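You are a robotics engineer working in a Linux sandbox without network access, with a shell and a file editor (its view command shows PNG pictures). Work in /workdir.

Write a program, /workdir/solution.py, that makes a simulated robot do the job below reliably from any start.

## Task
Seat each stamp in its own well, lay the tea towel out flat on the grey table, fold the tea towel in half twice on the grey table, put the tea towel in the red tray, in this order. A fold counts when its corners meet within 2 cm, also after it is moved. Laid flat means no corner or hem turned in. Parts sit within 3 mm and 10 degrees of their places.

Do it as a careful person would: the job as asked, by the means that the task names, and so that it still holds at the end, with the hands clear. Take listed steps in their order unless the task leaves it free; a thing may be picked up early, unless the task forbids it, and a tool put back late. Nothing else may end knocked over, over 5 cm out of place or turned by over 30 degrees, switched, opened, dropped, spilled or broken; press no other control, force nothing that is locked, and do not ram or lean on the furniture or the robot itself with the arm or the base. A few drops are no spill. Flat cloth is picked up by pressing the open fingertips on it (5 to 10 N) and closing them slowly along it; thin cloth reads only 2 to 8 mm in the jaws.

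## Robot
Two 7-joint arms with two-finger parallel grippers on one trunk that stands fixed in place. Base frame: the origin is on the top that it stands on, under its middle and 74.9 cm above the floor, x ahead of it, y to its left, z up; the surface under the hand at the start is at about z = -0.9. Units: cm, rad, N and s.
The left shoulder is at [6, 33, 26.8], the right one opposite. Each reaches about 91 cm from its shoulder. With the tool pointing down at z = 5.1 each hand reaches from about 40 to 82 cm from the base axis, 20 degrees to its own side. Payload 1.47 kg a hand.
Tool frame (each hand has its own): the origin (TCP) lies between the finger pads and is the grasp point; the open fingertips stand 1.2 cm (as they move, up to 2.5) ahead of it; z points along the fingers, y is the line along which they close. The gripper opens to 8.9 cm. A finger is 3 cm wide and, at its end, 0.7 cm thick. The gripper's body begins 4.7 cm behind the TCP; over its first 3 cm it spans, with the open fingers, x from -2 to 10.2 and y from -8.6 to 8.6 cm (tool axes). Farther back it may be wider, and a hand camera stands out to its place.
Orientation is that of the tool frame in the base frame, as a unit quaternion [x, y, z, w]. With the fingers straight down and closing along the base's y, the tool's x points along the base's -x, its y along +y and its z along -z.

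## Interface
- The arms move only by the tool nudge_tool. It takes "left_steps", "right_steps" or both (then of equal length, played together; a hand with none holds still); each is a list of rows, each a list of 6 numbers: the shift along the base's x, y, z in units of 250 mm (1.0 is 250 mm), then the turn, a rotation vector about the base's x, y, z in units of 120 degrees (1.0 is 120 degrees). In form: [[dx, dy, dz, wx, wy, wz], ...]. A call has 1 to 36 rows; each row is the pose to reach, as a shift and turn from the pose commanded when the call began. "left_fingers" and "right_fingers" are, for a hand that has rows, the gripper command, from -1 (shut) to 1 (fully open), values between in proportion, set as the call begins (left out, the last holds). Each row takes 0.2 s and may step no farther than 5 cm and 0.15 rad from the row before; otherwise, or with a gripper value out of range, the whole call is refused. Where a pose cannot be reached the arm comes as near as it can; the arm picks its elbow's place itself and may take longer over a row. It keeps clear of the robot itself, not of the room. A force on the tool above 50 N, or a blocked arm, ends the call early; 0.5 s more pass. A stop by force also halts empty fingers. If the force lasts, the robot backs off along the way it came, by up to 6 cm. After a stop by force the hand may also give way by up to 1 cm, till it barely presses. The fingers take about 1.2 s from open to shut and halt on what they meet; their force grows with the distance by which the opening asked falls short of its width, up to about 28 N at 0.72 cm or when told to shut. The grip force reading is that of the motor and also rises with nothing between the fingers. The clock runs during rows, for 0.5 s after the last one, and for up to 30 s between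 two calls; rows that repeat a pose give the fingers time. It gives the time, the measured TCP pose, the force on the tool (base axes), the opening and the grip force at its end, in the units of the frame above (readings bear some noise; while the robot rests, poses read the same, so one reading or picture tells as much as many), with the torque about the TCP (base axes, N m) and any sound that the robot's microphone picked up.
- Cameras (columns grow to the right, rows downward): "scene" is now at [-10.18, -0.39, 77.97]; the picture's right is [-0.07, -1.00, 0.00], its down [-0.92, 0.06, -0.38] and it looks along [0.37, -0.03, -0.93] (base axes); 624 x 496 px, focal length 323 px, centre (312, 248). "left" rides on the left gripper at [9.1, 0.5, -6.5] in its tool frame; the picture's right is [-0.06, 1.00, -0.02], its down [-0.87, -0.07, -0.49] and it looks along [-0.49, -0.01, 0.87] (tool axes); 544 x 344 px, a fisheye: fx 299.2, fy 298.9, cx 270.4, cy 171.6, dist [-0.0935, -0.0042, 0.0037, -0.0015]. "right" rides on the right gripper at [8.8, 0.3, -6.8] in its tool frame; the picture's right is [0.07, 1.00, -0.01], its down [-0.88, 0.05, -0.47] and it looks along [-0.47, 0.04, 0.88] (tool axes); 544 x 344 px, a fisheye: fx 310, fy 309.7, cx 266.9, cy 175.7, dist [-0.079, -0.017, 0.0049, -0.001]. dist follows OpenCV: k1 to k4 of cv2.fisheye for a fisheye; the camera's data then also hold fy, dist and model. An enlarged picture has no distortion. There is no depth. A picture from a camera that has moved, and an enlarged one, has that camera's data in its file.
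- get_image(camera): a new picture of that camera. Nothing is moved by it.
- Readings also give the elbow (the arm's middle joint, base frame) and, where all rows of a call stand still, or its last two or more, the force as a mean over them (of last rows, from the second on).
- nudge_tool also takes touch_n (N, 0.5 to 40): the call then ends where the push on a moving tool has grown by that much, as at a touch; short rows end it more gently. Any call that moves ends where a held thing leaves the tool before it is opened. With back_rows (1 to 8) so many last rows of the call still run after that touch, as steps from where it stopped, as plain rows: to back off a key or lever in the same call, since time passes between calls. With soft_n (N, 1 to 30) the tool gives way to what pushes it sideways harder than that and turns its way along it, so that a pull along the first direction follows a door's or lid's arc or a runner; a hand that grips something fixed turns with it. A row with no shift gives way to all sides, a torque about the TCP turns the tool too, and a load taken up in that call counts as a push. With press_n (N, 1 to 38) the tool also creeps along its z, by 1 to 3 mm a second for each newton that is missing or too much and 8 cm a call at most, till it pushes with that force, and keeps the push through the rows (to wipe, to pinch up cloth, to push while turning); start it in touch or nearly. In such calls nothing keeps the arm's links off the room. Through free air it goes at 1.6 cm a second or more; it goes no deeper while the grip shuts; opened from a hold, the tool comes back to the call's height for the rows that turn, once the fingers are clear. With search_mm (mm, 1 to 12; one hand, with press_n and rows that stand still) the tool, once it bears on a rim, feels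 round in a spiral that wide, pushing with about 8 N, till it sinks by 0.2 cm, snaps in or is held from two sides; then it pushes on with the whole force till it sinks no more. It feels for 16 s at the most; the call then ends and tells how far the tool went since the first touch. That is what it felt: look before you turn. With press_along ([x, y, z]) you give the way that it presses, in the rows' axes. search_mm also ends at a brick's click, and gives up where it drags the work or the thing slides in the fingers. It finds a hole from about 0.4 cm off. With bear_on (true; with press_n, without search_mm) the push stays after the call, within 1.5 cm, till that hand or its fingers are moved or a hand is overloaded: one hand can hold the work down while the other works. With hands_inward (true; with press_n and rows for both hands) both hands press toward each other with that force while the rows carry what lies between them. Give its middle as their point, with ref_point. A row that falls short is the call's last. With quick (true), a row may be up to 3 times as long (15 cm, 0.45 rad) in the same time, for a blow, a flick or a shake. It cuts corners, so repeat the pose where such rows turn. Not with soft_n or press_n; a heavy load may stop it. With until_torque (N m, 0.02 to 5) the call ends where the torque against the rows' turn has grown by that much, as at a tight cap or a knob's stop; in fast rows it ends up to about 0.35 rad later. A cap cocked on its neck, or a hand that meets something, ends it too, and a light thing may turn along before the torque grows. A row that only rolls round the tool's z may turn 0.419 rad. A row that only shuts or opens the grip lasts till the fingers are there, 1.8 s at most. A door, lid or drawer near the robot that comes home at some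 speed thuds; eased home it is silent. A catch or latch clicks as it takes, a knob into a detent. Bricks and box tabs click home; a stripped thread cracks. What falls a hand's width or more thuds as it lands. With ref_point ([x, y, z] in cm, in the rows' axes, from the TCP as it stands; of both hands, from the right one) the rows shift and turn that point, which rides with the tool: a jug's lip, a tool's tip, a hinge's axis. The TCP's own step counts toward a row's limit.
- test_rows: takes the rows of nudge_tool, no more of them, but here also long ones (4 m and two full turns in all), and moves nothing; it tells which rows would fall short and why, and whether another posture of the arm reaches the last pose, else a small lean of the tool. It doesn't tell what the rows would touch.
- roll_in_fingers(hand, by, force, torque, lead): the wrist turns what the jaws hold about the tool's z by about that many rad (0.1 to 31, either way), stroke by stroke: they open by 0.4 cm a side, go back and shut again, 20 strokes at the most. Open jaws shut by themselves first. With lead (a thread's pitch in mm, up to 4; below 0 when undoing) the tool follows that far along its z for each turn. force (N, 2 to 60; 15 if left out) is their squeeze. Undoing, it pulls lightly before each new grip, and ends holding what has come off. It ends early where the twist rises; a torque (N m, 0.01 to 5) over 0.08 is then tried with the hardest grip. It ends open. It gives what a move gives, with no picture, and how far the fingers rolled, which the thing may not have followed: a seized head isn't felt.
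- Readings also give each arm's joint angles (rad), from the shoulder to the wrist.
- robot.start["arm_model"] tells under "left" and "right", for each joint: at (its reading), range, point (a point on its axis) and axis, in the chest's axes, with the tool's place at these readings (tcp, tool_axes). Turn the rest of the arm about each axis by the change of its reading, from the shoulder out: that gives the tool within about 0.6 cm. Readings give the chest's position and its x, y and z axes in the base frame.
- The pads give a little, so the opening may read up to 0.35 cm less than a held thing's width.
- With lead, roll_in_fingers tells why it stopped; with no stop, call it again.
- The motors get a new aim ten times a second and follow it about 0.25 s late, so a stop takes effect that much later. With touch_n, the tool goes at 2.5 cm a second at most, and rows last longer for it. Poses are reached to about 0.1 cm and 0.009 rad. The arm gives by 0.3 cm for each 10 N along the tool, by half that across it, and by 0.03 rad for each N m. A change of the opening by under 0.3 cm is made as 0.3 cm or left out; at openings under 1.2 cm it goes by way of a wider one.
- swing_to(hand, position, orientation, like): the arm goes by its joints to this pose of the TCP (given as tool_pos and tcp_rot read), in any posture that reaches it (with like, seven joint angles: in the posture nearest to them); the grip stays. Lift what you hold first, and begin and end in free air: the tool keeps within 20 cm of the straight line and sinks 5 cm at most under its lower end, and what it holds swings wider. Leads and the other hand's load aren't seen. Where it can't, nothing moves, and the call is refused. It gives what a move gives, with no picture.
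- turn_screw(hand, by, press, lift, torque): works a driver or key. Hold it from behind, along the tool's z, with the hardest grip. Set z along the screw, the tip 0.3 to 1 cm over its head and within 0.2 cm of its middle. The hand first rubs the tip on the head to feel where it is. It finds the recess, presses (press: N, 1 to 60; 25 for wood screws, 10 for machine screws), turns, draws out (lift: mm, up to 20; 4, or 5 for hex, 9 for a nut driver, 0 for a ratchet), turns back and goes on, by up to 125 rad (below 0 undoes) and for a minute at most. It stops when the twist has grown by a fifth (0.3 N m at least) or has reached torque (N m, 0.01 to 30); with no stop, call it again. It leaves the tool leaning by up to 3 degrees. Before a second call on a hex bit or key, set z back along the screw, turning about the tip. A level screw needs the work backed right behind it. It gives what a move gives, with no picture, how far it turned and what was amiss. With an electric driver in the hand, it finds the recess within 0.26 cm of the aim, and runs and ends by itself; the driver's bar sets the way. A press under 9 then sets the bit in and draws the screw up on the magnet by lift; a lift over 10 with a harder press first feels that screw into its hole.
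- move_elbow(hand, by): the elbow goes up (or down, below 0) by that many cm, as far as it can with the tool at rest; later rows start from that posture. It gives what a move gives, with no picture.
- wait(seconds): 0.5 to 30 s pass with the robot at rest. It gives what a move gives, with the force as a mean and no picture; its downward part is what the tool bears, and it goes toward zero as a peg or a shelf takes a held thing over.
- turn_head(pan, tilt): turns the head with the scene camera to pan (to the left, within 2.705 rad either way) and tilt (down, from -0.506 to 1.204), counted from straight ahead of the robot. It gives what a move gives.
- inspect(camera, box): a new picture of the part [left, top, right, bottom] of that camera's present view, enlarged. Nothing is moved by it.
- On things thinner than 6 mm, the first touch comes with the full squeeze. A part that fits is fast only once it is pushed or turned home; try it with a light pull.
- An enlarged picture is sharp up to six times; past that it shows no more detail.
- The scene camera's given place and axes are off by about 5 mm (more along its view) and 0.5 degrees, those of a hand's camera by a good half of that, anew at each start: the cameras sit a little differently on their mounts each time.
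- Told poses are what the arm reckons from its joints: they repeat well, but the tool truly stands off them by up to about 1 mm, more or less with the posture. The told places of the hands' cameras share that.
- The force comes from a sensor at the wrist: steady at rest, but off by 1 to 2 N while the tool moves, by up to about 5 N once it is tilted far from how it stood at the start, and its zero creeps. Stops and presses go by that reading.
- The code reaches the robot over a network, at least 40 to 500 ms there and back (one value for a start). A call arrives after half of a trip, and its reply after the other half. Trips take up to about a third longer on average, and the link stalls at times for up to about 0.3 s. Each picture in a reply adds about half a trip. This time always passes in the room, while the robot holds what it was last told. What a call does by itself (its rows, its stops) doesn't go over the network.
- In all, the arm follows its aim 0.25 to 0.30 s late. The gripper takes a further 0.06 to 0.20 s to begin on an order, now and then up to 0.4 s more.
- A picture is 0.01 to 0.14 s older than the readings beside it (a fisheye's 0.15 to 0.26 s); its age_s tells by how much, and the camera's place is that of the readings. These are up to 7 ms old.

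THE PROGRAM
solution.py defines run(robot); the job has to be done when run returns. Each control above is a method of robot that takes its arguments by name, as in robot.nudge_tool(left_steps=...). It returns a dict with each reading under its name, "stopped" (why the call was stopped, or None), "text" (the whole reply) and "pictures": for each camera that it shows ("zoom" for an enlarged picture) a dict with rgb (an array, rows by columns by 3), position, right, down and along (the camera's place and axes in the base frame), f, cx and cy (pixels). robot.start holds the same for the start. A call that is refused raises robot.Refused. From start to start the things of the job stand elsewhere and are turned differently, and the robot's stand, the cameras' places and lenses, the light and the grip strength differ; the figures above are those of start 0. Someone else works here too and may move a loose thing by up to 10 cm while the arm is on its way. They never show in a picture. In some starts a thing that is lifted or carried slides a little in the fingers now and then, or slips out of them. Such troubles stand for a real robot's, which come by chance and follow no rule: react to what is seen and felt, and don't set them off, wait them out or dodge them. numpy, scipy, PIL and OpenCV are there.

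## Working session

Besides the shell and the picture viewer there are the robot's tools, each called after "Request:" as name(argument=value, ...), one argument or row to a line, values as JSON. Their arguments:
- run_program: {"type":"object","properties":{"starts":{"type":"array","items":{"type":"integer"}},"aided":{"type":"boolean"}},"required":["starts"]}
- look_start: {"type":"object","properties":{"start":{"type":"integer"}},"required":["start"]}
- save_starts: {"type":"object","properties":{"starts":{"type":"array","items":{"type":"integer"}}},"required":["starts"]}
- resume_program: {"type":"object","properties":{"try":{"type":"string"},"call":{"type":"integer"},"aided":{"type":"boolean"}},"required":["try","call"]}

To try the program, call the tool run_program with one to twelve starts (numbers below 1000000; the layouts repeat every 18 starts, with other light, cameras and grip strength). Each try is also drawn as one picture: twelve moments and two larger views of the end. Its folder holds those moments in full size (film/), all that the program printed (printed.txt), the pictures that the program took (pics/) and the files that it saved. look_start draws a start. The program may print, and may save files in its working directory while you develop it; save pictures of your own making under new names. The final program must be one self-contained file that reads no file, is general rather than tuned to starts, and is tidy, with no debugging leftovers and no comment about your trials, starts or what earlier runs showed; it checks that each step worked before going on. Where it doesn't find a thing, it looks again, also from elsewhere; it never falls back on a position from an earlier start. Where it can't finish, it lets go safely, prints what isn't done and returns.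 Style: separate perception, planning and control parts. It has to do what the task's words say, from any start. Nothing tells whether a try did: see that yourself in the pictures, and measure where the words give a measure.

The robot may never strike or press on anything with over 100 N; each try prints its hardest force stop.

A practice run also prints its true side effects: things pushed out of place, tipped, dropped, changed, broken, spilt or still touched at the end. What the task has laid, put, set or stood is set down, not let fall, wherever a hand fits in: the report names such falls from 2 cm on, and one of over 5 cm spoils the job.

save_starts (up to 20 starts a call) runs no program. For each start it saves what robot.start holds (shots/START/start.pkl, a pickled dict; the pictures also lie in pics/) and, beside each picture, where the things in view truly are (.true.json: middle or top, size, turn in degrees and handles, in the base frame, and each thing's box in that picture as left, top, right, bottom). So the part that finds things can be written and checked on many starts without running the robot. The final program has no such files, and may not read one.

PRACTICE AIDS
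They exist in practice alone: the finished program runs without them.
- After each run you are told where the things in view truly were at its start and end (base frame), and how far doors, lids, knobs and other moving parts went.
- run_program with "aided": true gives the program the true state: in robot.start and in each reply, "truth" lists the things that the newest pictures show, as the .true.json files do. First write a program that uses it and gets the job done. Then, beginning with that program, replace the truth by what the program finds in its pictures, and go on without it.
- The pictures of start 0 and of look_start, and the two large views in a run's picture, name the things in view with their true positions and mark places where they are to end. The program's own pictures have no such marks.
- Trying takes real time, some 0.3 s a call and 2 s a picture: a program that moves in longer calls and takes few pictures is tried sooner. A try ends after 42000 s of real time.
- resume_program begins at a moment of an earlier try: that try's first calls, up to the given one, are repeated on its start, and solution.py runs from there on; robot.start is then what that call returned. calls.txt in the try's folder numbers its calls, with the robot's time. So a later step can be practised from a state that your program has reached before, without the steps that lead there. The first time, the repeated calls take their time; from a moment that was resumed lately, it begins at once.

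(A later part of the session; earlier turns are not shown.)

```bash
cd /workdir && ls && ls dev src && cat runs/013_start2/log.txt | cut -c1-260 | head -60
```

```text
dev
out
pics
runs
shots
solution.py
src
start0
dev:
b.sh
cloth.py
core.py
dbg.py
dm.py
e1.py
e2.py
e3.py
e4.py
e5.py
e6.py
e7.py
e8.py
e8lib.py
e9.py
ex.py
fit.py
ik.py
mont.py
rp.py
t1.py
t2.py
tab.py
vw.py

src:
a_base.py
b_see.py
[4 t=0] lane -15.817484754355075 1.1825152456449253 58.808867778142805
[10 t=142] pull [array([ 0.4, -2. ,  2.7]), array([0.4, 2.2, 2.8])] TRUE [[13.4, -13.3, 0.6], [55.1, -11.1, -0.3], [54.8, 20.1, 0.4], [14.4, 14.8, 1.7]] 0.9 1.7
[15 t=148] pull [array([ 0.1, -3.3,  3.9]), array([0.6, 2.9, 3.8])] TRUE [[13.5, -13.3, 0.8], [55.1, -11.1, -0.3], [55.0, 19.5, 0.4], [14.2, 15.0, 1.6]] 0.91 1.6
[20 t=154] pull [array([ 0.5, -2.3,  2.6]), array([0.2, 2.8, 4.3])] TRUE [[13.1, -13.4, 0.7], [54.9, -11.1, -0.3], [54.8, 19.2, 0.4], [14.0, 15.8, 1.5]] 0.92 1.5
[23 t=159]   STOP stopped in row 4 (left hand): the arm was blocked; the commanded pose is now the measured one
[25 t=160] pull [array([ 0.1, -0.1, -0.1]), array([-0.3,  0.1,  1.7])] TRUE [[13.0, -14.4, 0.7], [54.9, -11.1, -0.3], [54.6, 19.2, 0.4], [13.0, 16.1, -0.3]] 0.93 0.7
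[28 t=165] pulled TRUE [[13.0, -14.4, 0.7], [54.9, -11.1, -0.3], [54.6, 19.2, 0.4], [13.0, 16.1, -0.3]] 0.93 0.7
[28 t=165]    seen 1314 [([13.8, -14.5], 0.8, 'r'), ([55.5, -11.4], 0.86, 'l'), ([56.4, 19.1], 0.56, 'r'), ([13.4, 16.4], 0.76, 'l')]
[36 t=180] PINCH fold1 bis w 4.5 l z0 2.5 closed 0.25 20.5 lifted 0.25 20.0 dt 8.9
[36 t=180] PINCH fold1 bis w 4.5 r z0 2.38 closed 0.31 3.0 lifted 0.31 2.6 dt 8.9
[38 t=182] hang1 TRUE [[31.9, -13.8, 3.0], [33.1, -10.3, 3.2], [33.9, 19.4, 3.7], [33.3, 16.4, 3.1]] 0.08 24.6
[42 t=188] hang1b TRUE [[23.6, -15.9, 2.9], [26.9, -17.1, 3.2], [56.9, -16.6, 3.9], [54.1, -15.9, 3.1]] 0.09 24.6
[46 t=195] down1 TRUE [[20.7, -9.0, -0.2], [23.4, -9.4, 0.1], [53.9, -8.7, 0.5], [51.7, -8.6, -0.3]] 0.49 2.1
[51 t=199] free1 TRUE [[20.7, -9.0, -0.2], [23.4, -9.5, 0.1], [53.9, -8.8, 0.4], [51.7, -8.6, -0.3]] 0.5 2.0
[53 t=203] fold1 TRUE [[20.7, -9.0, -0.2], [23.4, -9.5, 0.1], [53.9, -8.8, 0.4], [51.7, -8.6, -0.3]] 0.5 2.0
[53 t=203]    seen 706 [([21.4, -8.7], 0.83, 'l'), ([54.4, -8.9], 0.9, 'r'), ([54.6, 12.2], 0.28, 'r'), ([22.9, 12.1], 0.19, 'l')]
```

```bash
cd /workdir && cat src/a_base.py
```

```text
"""Seat the stamps, then lay out, fold twice and put away the tea towel.

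Units are cm, rad and N in the robot's base frame. The file has four parts: geometry and
control, perception, planning, and the steps of the job.
"""
from collections import namedtuple
from itertools import combinations

import cv2
import numpy as np
from scipy import ndimage as ndi
from scipy.optimize import least_squares, linear_sum_assignment
from scipy.spatial.transform import Rotation

HANDS = ("left", "right")
SIDE = {"left": 1, "right": -1}
OTHER = {"left": "right", "right": "left"}
SHOULDER = {"left": np.array([6.0, 33.0]), "right": np.array([6.0, -33.0])}
FULL_OPENING = 8.9
TIP = 2.55            # the nearly shut fingertips stand this far ahead of the TCP
ELBOW_RADIUS = 5.5
UP = np.array([0.0, 0.0, 1.0])


class Setback(Exception):
    """A step did not work out; the caller looks again and retries or gives up."""


# ======================================================================================
# Geometry
# ======================================================================================

def wrap(angle, period=2 * np.pi):
    return (angle + period / 2) % period - period / 2


def norm(v):
    return np.linalg.norm(v, axis=-1)


def unit(v):
    v = np.asarray(v, float)
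    return v / np.maximum(norm(v), 1e-9)[..., None]


def cross(a, b):
    return a[..., 0] * b[..., 1] - a[..., 1] * b[..., 0]


def heading(v):
    return np.arctan2(v[1], v[0])


def direction(angle):
    return np.stack([np.cos(angle), np.sin(angle)], -1)


def turned(v, angle):
    c, s = np.cos(angle), np.sin(angle)
    return np.asarray(v, float) @ np.array([[c, s], [-s, c]])


def at(p, z):
    """The point or points p at the height z."""
    p = np.asarray(p, float)[..., :2]
    return np.concatenate([p, np.full(p.shape[:-1] + (1,), z)], -1)


def leaning(lean):
    """The rotation that swings a downward axis toward the level vector lean, by its length."""
    return Rotation.from_rotvec([lean[1], -lean[0], 0.0]).as_matrix()


def tool_axes(yaw, lean=(0.0, 0.0)):
    """Fingers down, the camera's side toward yaw, and then leant."""
    c, s = np.cos(yaw), np.sin(yaw)
    return leaning(lean) @ np.array([[c, s, 0.0], [s, -c, 0.0], [0.0, 0.0, -1.0]])


def yaw_and_lean(axes):
    z = axes[:, 2]
    lean = unit(z[:2]) * np.arctan2(norm(z[:2]), -z[2])
    return heading(leaning(-lean) @ axes[:, 0]), lean


def azimuth(hand, p):
    return heading(np.asarray(p[:2]) - SHOULDER[hand])


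class Line(namedtuple("Line", "point normal")):
    """A line on the table, with the side that counts as positive."""

    def distance(self, points):
        return (np.asarray(points)[..., :2] - self.point) @ self.normal

    def x_at(self, y):
        return self.point[0] - (y - self.point[1]) * self.normal[1] / self.normal[0]


# ======================================================================================
# Control
# ======================================================================================

Pose = namedtuple("Pose", "position yaw lean", defaults=(None, (0.0, 0.0)))


class Linkage:
    """One arm's joints, to foresee where its elbow goes."""

    def __init__(self, model, chest):
        self.model = {key: np.array(model[key], float) for key in ("at", "point", "axis", "tcp", "tool_axes")}
        self.chest = np.array(chest, float)

    def _pose(self, joints):
        """The tool's position and axes, the Jacobian (m and rad) and the elbow."""
        model, turn, origin, points, axes = self.model, np.eye(3), self.chest, [], []
        turns = Rotation.from_rotvec(model["axis"] * (joints - model["at"])[:, None]).as_matrix()
        for point, axis, own in zip(model["point"], model["axis"], turns):
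            points.append(origin + turn @ point)
            axes.append(turn @ axis)
            origin, turn = origin + turn @ (point - own @ point), turn @ own
        tcp = origin + turn @ model["tcp"]
        jacobian = np.c_[np.cross(axes, tcp - np.array(points)) / 100, axes].T
        return tcp, turn @ model["tool_axes"].T, jacobian, points[3]

    def follow(self, joints, rows):
        """The joints at the end and the elbow at each row, as the joints make the least moves."""
        elbows = []
        for position, axes in rows:
            for share in (0.5, 1.0, 1.0):
                tcp, now, jacobian, elbow = self._pose(joints)
                error = np.r_[(position - tcp) / 100, Rotation.from_matrix(axes @ now.T).as_rotvec()]
                joints = joints + share * jacobian.T @ np.linalg.solve(jacobian @ jacobian.T + 1e-4 * np.eye(6), error)
            elbows.append(elbow)
        return joints, np.array(elbows)

    def swivelled(self, joints, row, twist):
        """The posture for the same pose of the tool in which the third joint reads twist."""
        for _ in range(30):
            idle = np.linalg.svd(self._pose(joints)[2])[2][-1]
            if abs(joints[2] - twist) < 0.05 or abs(idle[2]) < 0.1:
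                break
            joints = self.follow(joints + idle * np.clip((twist - joints[2]) / idle[2], -0.15, 0.15), [row])[0]
        return joints


class Arms:
    """Moves the hands through lists of poses and keeps the newest readings."""

    def __init__(self, robot):
        self.robot = robot
        self.readings = robot.start
        self.linkages = {hand: Linkage(robot.start["arm_model"][hand], robot.start["chest position"])
                         for hand in HANDS}
        self.wall = None      # the line behind the robot that the elbows keep clear of

    def call(self, name, **arguments):
        reply = getattr(self.robot, name)(**arguments)
        if "left_tool_pos" in reply:
            self.readings = reply
        return reply

    def position(self, hand):
        return np.array(self.readings[hand + "_tool_pos"], float)

    def axes(self, hand):
        return Rotation.from_quat(self.readings[hand + "_tcp_rot"]).as_matrix()

    def yaw(self, hand):
        return yaw_and_lean(self.axes(hand))[0]

    def joints(self, hand):
        return np.array(self.readings[hand + "_joint angles"], float)

    def opening(self, hand):
        return self.readings[hand + "_grip_width"]

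    def squeeze(self, hand):
        return self.readings[hand + "_grasp_force"]

    def force(self, hand):
        return np.array(self.readings[hand + "_wrist_force"], float)

    def span(self):
        return norm(self.position("left") - self.position("right"))

    def _state(self, hand):
        """Position, lean and yaw in one vector; the yaw counts the turns of the wrist."""
        p = self.position(hand)
        yaw, lean = yaw_and_lean(self.axes(hand))
        wound = azimuth(hand, p) + SIDE[hand] * self.joints(hand)[6]
        return np.r_[p, lean, wound + wrap(yaw - wound)]

    def _rows(self, routes, step):
        """Cut routes into short rows; the hands pass their poses at the same time."""
        rows = {hand: [self._state(hand)] for hand in routes}
        for poses in zip(*routes.values()):
            changes = {}
            for hand, pose in zip(routes, poses):
                last, ahead = rows[hand][-1], azimuth(hand, pose.position)
                yaw = last[5] if pose.yaw is None else ahead + wrap(pose.yaw - ahead)
                changes[hand] = np.r_[pose.position, pose.lean, yaw] - last
            count = 1 + int(max(max(norm(d[:3]) / step, norm(d[3:]) / 0.13) for d in changes.values()))
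            for hand, change in changes.items():
                rows[hand] += list(rows[hand][-1] + np.outer(np.arange(1, count + 1) / count, change))
        return {hand: [(r[:3], tool_axes(r[5], r[3:5])) for r in rows[hand]] for hand in rows}

    def _mind_elbow(self, hand, rows):
        """Change the arm's posture first if these rows would bring its elbow to the wall."""
        linkage = self.linkages[hand]

        def room(joints):
            return self.wall.distance(linkage.follow(joints, rows)[1][1:]).min()

        present = room(self.joints(hand))
        if present > ELBOW_RADIUS + 3:
            return
        postures = [linkage.swivelled(self.joints(hand), rows[0], twist) for twist in (-0.5, 0.0, 0.5)]
        rooms = [room(posture) for posture in postures]
        if max(rooms + [present]) < ELBOW_RADIUS + 0.5:
            raise Setback(f"the {hand} elbow has no room")
        if max(rooms) > present + 0.5:
            self.call("swing_to", hand=hand, position=self.position(hand).tolist(),
                      orientation=list(self.readings[hand + "_tcp_rot"]), like=postures[np.argmax(rooms)].tolist())

    def move(self, routes, step=4.5, opening=None, **options):
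        """Take each hand through its pose or poses. Returns why it was stopped, or None."""
        routes = {hand: [r] if isinstance(r, Pose) else r for hand, r in routes.items()}
        rows = self._rows(routes, step)
        for hand in rows if self.wall else ():
            self._mind_elbow(hand, rows[hand])
        while any(len(r) > 1 for r in rows.values()):
            steps = {hand: np.array([np.r_[(p - r[0][0]) / 25,
                                           Rotation.from_matrix(m @ r[0][1].T).as_rotvec() / np.radians(120)]
                                     for p, m in r[1:37]]) for hand, r in rows.items()}
            count = min(np.argmax(np.r_[norm(s[:, 3:]) > 0.98, True]) for s in steps.values())
            stopped = self._nudge({hand: s[:count] for hand, s in steps.items()}, opening, options)
            if stopped:
                return stopped
            rows = {hand: r[count:] for hand, r in rows.items()}
        return None

    def go(self, hand, position, yaw=None, lean=(0.0, 0.0), **options):
        return self.move({hand: Pose(position, yaw, lean)}, **options)

    def shift(self, hands, offset, step=4.5, opening=None, **options):
        """Shift the hands by an offset without turning them."""
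        count = min(36, 1 + int(norm(offset) / step))
        steps = np.outer(np.arange(1, count + 1) / count, np.r_[offset, 0, 0, 0]) / 25
        return self._nudge({hand: steps for hand in hands}, opening, options)

    def stay(self, hands, opening=None, rows=1, **options):
        """Keep the hands where they are, while the fingers move or the tools press."""
        return self._nudge({hand: np.zeros((rows, 6)) for hand in hands}, opening, options)

    def _nudge(self, steps, opening, options):
        arguments = {hand + "_steps": s.tolist() for hand, s in steps.items()}
        if opening is not None:
            command = float(np.clip(2 * opening / FULL_OPENING - 1, -1, 1))
            arguments.update({hand + "_fingers": command for hand in steps})
        return self.call("nudge_tool", **arguments, **options)["stopped"]
```

```bash
cd /workdir && cat src/b_see.py; cat dev/dbg.py; cat dev/b.sh
```

```text
# ======================================================================================
# Perception: cameras
# ======================================================================================

class View:
    """A picture with its camera, a pinhole or a fisheye."""

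    def __init__(self, picture):
        self.rgb = np.asarray(picture["rgb"])
        self.position = np.array(picture["position"], float)
        self.axes = np.array([picture["right"], picture["down"], picture["along"]], float)
        self.focal = np.array([picture["f"], picture.get("fy", picture["f"])], float)
        self.centre = np.array([picture["cx"], picture["cy"]], float)
        self.dist = picture["dist"] if picture.get("model") == "fisheye" else None

    def project(self, points):
        q = (np.asarray(points, float) - self.position) @ self.axes.T
        if self.dist is None:
            return q[..., :2] / np.maximum(q[..., 2:], 1e-3) * self.focal + self.centre
        angle = np.arctan2(norm(q[..., :2]), q[..., 2])
        bent = angle * (1 + sum(k * np.minimum(angle, 1.2) ** (2 * i + 2) for i, k in enumerate(self.dist)))
        return unit(q[..., :2]) * bent[..., None] * self.focal + self.centre

    def shows(self, points, margin=2):
        pixels = self.project(points)
        return ((pixels > margin) & (pixels < np.array(self.rgb.shape[1::-1]) - 1 - margin)).all(-1)

    def slide(self, points, z):
        """Where the lines of sight through the points meet the height z."""
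        sight = np.asarray(points, float) - self.position
        return self.position + sight * (z - self.position[2]) / sight[..., 2:]


class Cameras:
    """Takes enlarged pictures of places given in the base frame."""

    def __init__(self, arms):
        self.arms = arms
        self.whole = {}
        for name in ("scene",) + HANDS:
            view = self.whole[name] = View(arms.call("get_image", camera=name)["pictures"][name])
            if name in HANDS:
                view.position = (view.position - arms.position(name)) @ arms.axes(name)
                view.axes = view.axes @ arms.axes(name)

    def look(self, name, centre, reach):
        """A picture of all within reach (one figure, or one each for x and y) of centre."""
        points = centre + at(direction(np.linspace(0, 2 * np.pi, 17)) * reach, 0.0)
        if name in HANDS:
            points = (points - self.arms.position(name)) @ self.arms.axes(name)
        whole = self.whole[name]
        pixels, size = whole.project(points), np.array(whole.rgb.shape[1::-1])
        low = np.clip(pixels.min(0), 0, size - 40)
        high = np.clip(pixels.max(0), low + 40, size)
        box = [int(v) for v in (*low, *high)]
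        return View(self.arms.call("inspect", camera=name, box=box)["pictures"]["zoom"])


class Plan:
    """A picture laid onto a level plane: rows run along x, columns along y.

    yellow and red are colour ratios counted from the table's grey, so that shade and the
    camera's cast drop out.
    """

    def __init__(self, view, centre, reach, cell, grey=None):
        self.view, self.cell, self.z = view, cell, centre[2]
        self.low, high = centre[:2] - reach, centre[:2] + reach
        ticks = [np.arange(self.low[i], high[i], cell) for i in (0, 1)]
        self.xy = np.stack(np.meshgrid(*ticks, indexing="ij"), -1)
        points = at(self.xy, self.z)
        pixels = view.project(points).astype(np.float32)
        smooth = cv2.GaussianBlur(view.rgb.astype(np.float32), (0, 0), 0.6)
        self.rgb = cv2.remap(smooth, pixels[..., 0], pixels[..., 1], cv2.INTER_LINEAR)
        self.light = self.rgb.max(-1)
        self.shown = view.shows(points)
        self.seen = self.shown & (self.light > 45)
        yellow, red = chroma(self.rgb)
        self.grey = self._commonest_grey(yellow, red, grey)
        self.yellow, self.red = yellow - self.grey[0], red - self.grey[1]

    def _commonest_grey(self, yellow, red, expected):
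        pale = self.seen & (np.abs(yellow) < 0.4) & (np.abs(red) < 0.25) & (self.light < 250)
        if expected is not None:
            pale &= np.abs(yellow - expected[0]) < 0.035
        if pale.sum() < 200:
            return expected or (0.0, 0.0)
        counts, edges = np.histogram(yellow[pale], 160, (-0.4, 0.4))
        peak = edges[ndi.gaussian_filter1d(counts.astype(float), 1).argmax()] + 0.0025
        near = pale & (np.abs(yellow - peak) < 0.015)
        return np.median(yellow[near]), np.median(red[near])

    def sample(self, image, points):
        index = (np.asarray(points)[..., :2] - self.low) / self.cell
        values = ndi.map_coordinates(image.astype(np.float32), index.reshape(-1, 2).T, order=1)
        return values.reshape(index.shape[:-1])

    def grown(self, mask, by):
        """The mask widened by that many cm, or narrowed if below 0."""
        if by < 0:
            return ~self.grown(~mask, -by)
        away = cv2.distanceTransform((~mask).astype(np.uint8), cv2.DIST_L2, 5)
        return away <= max(1.0, by / self.cell)

    def opened(self, mask, by):
        return self.grown(self.grown(mask, -by), by)

    def closed(self, mask, by):
        return self.grown(self.grown(mask, by), -by)

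    def area(self, mask):
        return mask.sum() * self.cell ** 2

    def outline(self, mask):
        """The anticlockwise outline of the mask's largest part, a point every mm."""
        contours = cv2.findContours(mask.astype(np.uint8), cv2.RETR_EXTERNAL, cv2.CHAIN_APPROX_NONE)[0]
        line = max(contours, key=cv2.contourArea)[:, 0, ::-1] * self.cell + self.low
        line = ndi.gaussian_filter1d(line, 1.0, axis=0, mode="wrap")
        return resampled(line if cross(line, np.roll(line, -1, 0)).sum() > 0 else line[::-1], 0.1)


def chroma(rgb):
    log = np.log(rgb + 4.0)
    return (log[..., 0] + log[..., 1]) / 2 - log[..., 2], log[..., 0] - log[..., 1]


def resampled(loop, spacing):
    loop = np.vstack([loop, loop[:1]])
    along = np.r_[0, np.cumsum(norm(np.diff(loop, axis=0)))]
    ticks = np.arange(0, along[-1], spacing)
    return np.c_[np.interp(ticks, along, loop[:, 0]), np.interp(ticks, along, loop[:, 1])]


def largest(mask, weight=None):
    labels, count = ndi.label(mask)
    if count == 0:
        return mask
    return labels == 1 + np.argmax(ndi.sum(mask if weight is None else weight, labels, range(1, count + 1)))


def hull(mask):
    if not mask.any():
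        return mask
    corners = cv2.convexHull(np.argwhere(mask)[:, ::-1].astype(np.int32))
    return cv2.fillConvexPoly(np.zeros(mask.shape, np.uint8), corners, 1) > 0


class Box(namedtuple("Box", "centre size yaw")):
    """A level rectangle; size[0] is its extent along yaw, which lies within 45 degrees of x."""

    @classmethod
    def around(cls, points):
        centre, size, degrees = cv2.minAreaRect(np.asarray(points, np.float32))
        swapped = round(degrees / 90) % 2
        return cls(np.array(centre), np.array(size[::-1] if swapped else size),
                   np.radians(degrees - 90 * round(degrees / 90)))

    def point(self, ahead, left):
        """The point at those fractions (-1 to 1) of the half extents."""
        return self.centre + turned(self.size / 2 * (ahead, left), self.yaw)

    def corners(self):
        return np.array([self.point(*f) for f in ((1, 1), (-1, 1), (-1, -1), (1, -1))])


# ======================================================================================
# Perception: table, tray and towel
# ======================================================================================

def bare_table(plan):
    grey = plan.seen & (np.abs(plan.yellow) < 0.03) & (np.abs(plan.red) < 0.04)
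    return largest(plan.opened(plan.closed(grey, plan.cell), 0.6))


def tray_mask(plan):
    broad = plan.opened(plan.red > 0.45, 3.0)
    return plan.grown(broad, 1.6) & (plan.red > 0.3)


def towel_mask(plan, allowed):
    """The cream cloth with its coloured print, told from the grey by tint and brightness."""
    allowed = allowed & plan.seen
    cream = plan.opened(allowed & (plan.yellow > 0.04) & (plan.yellow < 0.25) & (np.abs(plan.red) < 0.1), 0.4)
    if not cream.any():
        return cream
    tint = np.hypot(np.where(plan.yellow > 0, plan.yellow, 0.4 * plan.yellow), 0.6 * plan.red)
    bright = np.log(plan.rgb.mean(-1) + 4)
    bare = plan.closed(allowed & (tint < 0.025) & (plan.light < 248), plan.cell) & ~plan.grown(cream, 2.5)

    def spread(image):
        small = cv2.resize(image.astype(np.float32), None, fx=plan.cell, fy=plan.cell, interpolation=cv2.INTER_AREA)
        return cv2.GaussianBlur(small, (0, 0), 5)

    usual = bright[bare].mean() if bare.any() else bright.max()
    ground = cv2.resize((spread(bright * bare) + 1e-4 * usual) / (spread(bare) + 1e-4), bright.shape[::-1])
    score = tint / 0.045 + np.clip((bright - ground - 0.04) / 0.12, -0.3, 0.75) + 0.5 * (plan.light > 250)
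    mask = plan.closed(plan.opened(allowed & (score > 1), plan.cell), 0.25)
    return ndi.binary_fill_holes(largest(mask, cream))


class Corner(namedtuple("Corner", "tip short long score")):
    """A point of the towel's outline, the ways along its two hems, and how true a corner it is."""

    @property
    def outward(self):
        return -unit(self.short + self.long)

    @property
    def hand(self):
        """The hand on whose side it lies once its short hem is the one nearest to the robot."""
        return "left" if cross(self.short, self.long) > 0 else "right"


def stripe_score(plan, tip, short, long):
    """Likeness (up to 1) to the two red stripes that run beside a short hem."""
    depth, along = np.arange(0.4, 4.4, 0.1), np.arange(0.4, 2.5, 0.3)[:, None]
    red = np.clip(plan.sample(plan.red, tip + short * along[..., None] + long * depth[:, None]), 0, 0.6)
    red, best = red - red.mean(), 0.0
    for shift in np.arange(-0.4, 0.41, 0.1):
        for scale in (0.85, 0.93, 1.0):
            for slope in (-0.2, -0.1, 0.0, 0.1, 0.2):
                x = (depth - shift - slope * (along - 0.8)) / scale
                model = np.exp(-((x - 1.95) / 0.27) ** 2) + np.exp(-((x - 3.12) / 0.27) ** 2)
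                best = max(best, (model * red).mean() / model.std() / (red.std() + 0.01))
    return best


def find_corners(plan, outline):
    ahead, behind = np.roll(outline, -20, 0) - outline, np.roll(outline, 20, 0) - outline
    angle = np.arctan2(cross(ahead, behind), (ahead * behind).sum(1)) % (2 * np.pi)
    corners = []
    for i in np.flatnonzero((angle == ndi.minimum_filter1d(angle, 41, mode="wrap")) & (angle < 2.25)):
        tip, hems = outline[i], []
        for way in (1, -1):
            points = outline[(i + way * np.arange(4, 36)) % len(outline)]
            middle = points.mean(0)
            along = np.linalg.svd(points - middle)[2][0]
            hems.append((middle, along * np.sign(along @ (middle - tip))))
        (m1, d1), (m2, d2) = hems
        if abs(cross(d1, d2)) > 0.3:
            meeting = m1 + d1 * cross(m2 - m1, d2) / cross(d1, d2)
            tip = meeting if norm(meeting - tip) < 0.7 else tip
        either = [Corner(tip, a, b, stripe_score(plan, tip, a, b)) for a, b in ((d1, d2), (d2, d1))]
        corners.append(max(either, key=lambda c: c.score))
    return corners



# ---- dev wrappers
import builtins, pickle, traceback, time as _time
_log = open("log.txt", "a")
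np.set_printoptions(precision=2, suppress=True, linewidth=200)
_S = dict(n=0, truth={}, t=0, views=[], tag="")
def log(*a): builtins.print(f"[{_S['n']} t={_S['t']:.0f}]", *a, file=_log, flush=True)
def _keep(r):
    for t in r.get("truth") or []: _S["truth"][(t["name"], "top" in t)] = t
def thing(name, top=None):
    T = _S["truth"]
    return T.get((name, bool(top))) or T.get((name, not top))
_call0 = Arms.call
def _call(self, name, **k):
    if _S["n"] == 0: _keep(self.robot.start)
    before = {a: b for a, b in self.readings.items() if a.startswith(("left", "right"))}
    r = _call0(self, name, **k)
    if "left_tool_pos" in r:
        with open("moves.pkl", "ab") as f: pickle.dump(dict(n=_S["n"] + 1, name=name, args=k, before=before, after={a: b for a, b in r.items() if a.startswith(("left", "right", "t", "stopped")) and a != "truth"}), f)
    _S["n"] += 1; _keep(r); _S["t"] = r.get("t", _S["t"])
    if r.get("stopped") and "touch_n" not in k: log("  STOP", r["stopped"])
    if name == "inspect":
        p = dict(r["pictures"]["zoom"]); p["rgb"] = cv2.imencode(".png", np.asarray(p["rgb"]))[1]
        st = [f.name for f in traceback.extract_stack()[-7:-2]]
        p.update(n=_S["n"], cam=k["camera"], truth={a[0]: b for a, b in _S["truth"].items()}, stack=st, tag=_S["tag"],
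                 readings={a: b for a, b in self.readings.items() if a.startswith(("left", "right"))})
        with open("views.pkl", "ab") as f: pickle.dump(p, f)
    return r
Arms.call = _call
_move0 = Arms.move
def _move(self, routes, *a, **k):
    s = _move0(self, routes, *a, **k)
    if not s and "press_n" not in k:
        for h, r in routes.items():
            g = r if isinstance(r, Pose) else r[-1]
            if norm(self.position(h) - g.position) > 0.6 or (g.yaw is not None and abs(wrap(self.yaw(h) - g.yaw)) > 0.1):
                log("  SHORT", h, np.array(g.position), g.yaw, "at", self.position(h), round(self.yaw(h), 2), traceback.extract_stack()[-2].name, traceback.extract_stack()[-3].name)
    return s
Arms.move = _move
def towel_log(tag):
    t = thing("tea towel")
    if t: log(tag, "TRUE", t["own_corners"], t["lies_open"], t["top_z"])
_init0 = Arms.__init__
def _init(self, robot):
    if "arm_model" not in robot.start:
        r = dict(robot.wait(seconds=0.5)); r["arm_model"] = {'left': {'at': [0.65747, 0.05568, 0.19268, 1.67936, -0.0096, 1.40621, -2.29179], 'range': [[-3.05433, 3.05433], [-2.02458, 2.05949], [-3.05433, 3.05433], [-0.05236, 3.15905], [-3.05433, 3.05433], [-1.65806, 3.10669], [-3.05433, 3.05433]], 'point': [[6.0, 33.0, 0.0], [6.0, 33.0, 0.0], [7.29, 32.0, 29.26], [10.75, 28.06, 28.97], [33.91, 1.74, 31.05], [33.91, 1.74, 31.05], [38.91, -3.99, 21.36]], 'axis': [[0.0, 0.0, -1.0], [0.6111, 0.7916, 0.0], [-0.0441, 0.0341, -0.9984], [0.7511, 0.6601, -0.0107], [-0.65, 0.7423, 0.1626], [0.7522, 0.6589, -0.0012], [0.0001, 0.0017, 1.0]], 'slides': [False, False, False, False, False, False, False], 'tcp': [38.91, -4.01, 6.38], 'tool_axes': [[-1.0, 0.0016, 0.0001], [0.0016, 1.0, -0.0017], [-0.0001, -0.0017, -1.0]]}, 'right': {'at': [-1.01508, -0.46391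, 0.53756, 2.215, 0.23824, 1.33954, 2.56092], 'range': [[-3.05433, 3.05433], [-2.02458, 2.05949], [-3.05433, 3.05433], [-0.05236, 3.15905], [-3.05433, 3.05433], [-1.65806, 3.10669], [-3.05433, 3.05433]], 'point': [[6.0, -33.0, 0.0], [6.0, -33.0, 0.0], [-0.92, -21.86, 26.21], [3.49, -23.87, 28.22], [33.81, -41.58, 27.69], [33.81, -41.58, 27.69], [40.16, -45.75, 17.99]], 'axis': [[0.0, 0.0, 1.0], [0.8495, 0.5276, 0.0], [-0.2361, 0.3802, 0.8943], [0.4881, 0.8422, -0.2291], [0.8137, -0.5341, -0.2296], [0.5488, 0.8359, 0.0005], [-0.0001, 0.0007, -1.0]], 'slides': [False, False, False, False, False, False, False], 'tcp': [40.16, -45.74, 3.01], 'tool_axes': [[-1.0, 0.0002, 0.0001], [0.0002, 1.0, 0.0007], [-0.0001, 0.0007, -1.0]]}}
        robot.start.update(r)
    _init0(self, robot)
Arms.__init__ = _init
cd /workdir; cat src/a_base.py src/b_see.py dev/dbg.py "$@" > solution.py && python3 -c "
import ast;ast.parse(open('solution.py').read())"; date
```

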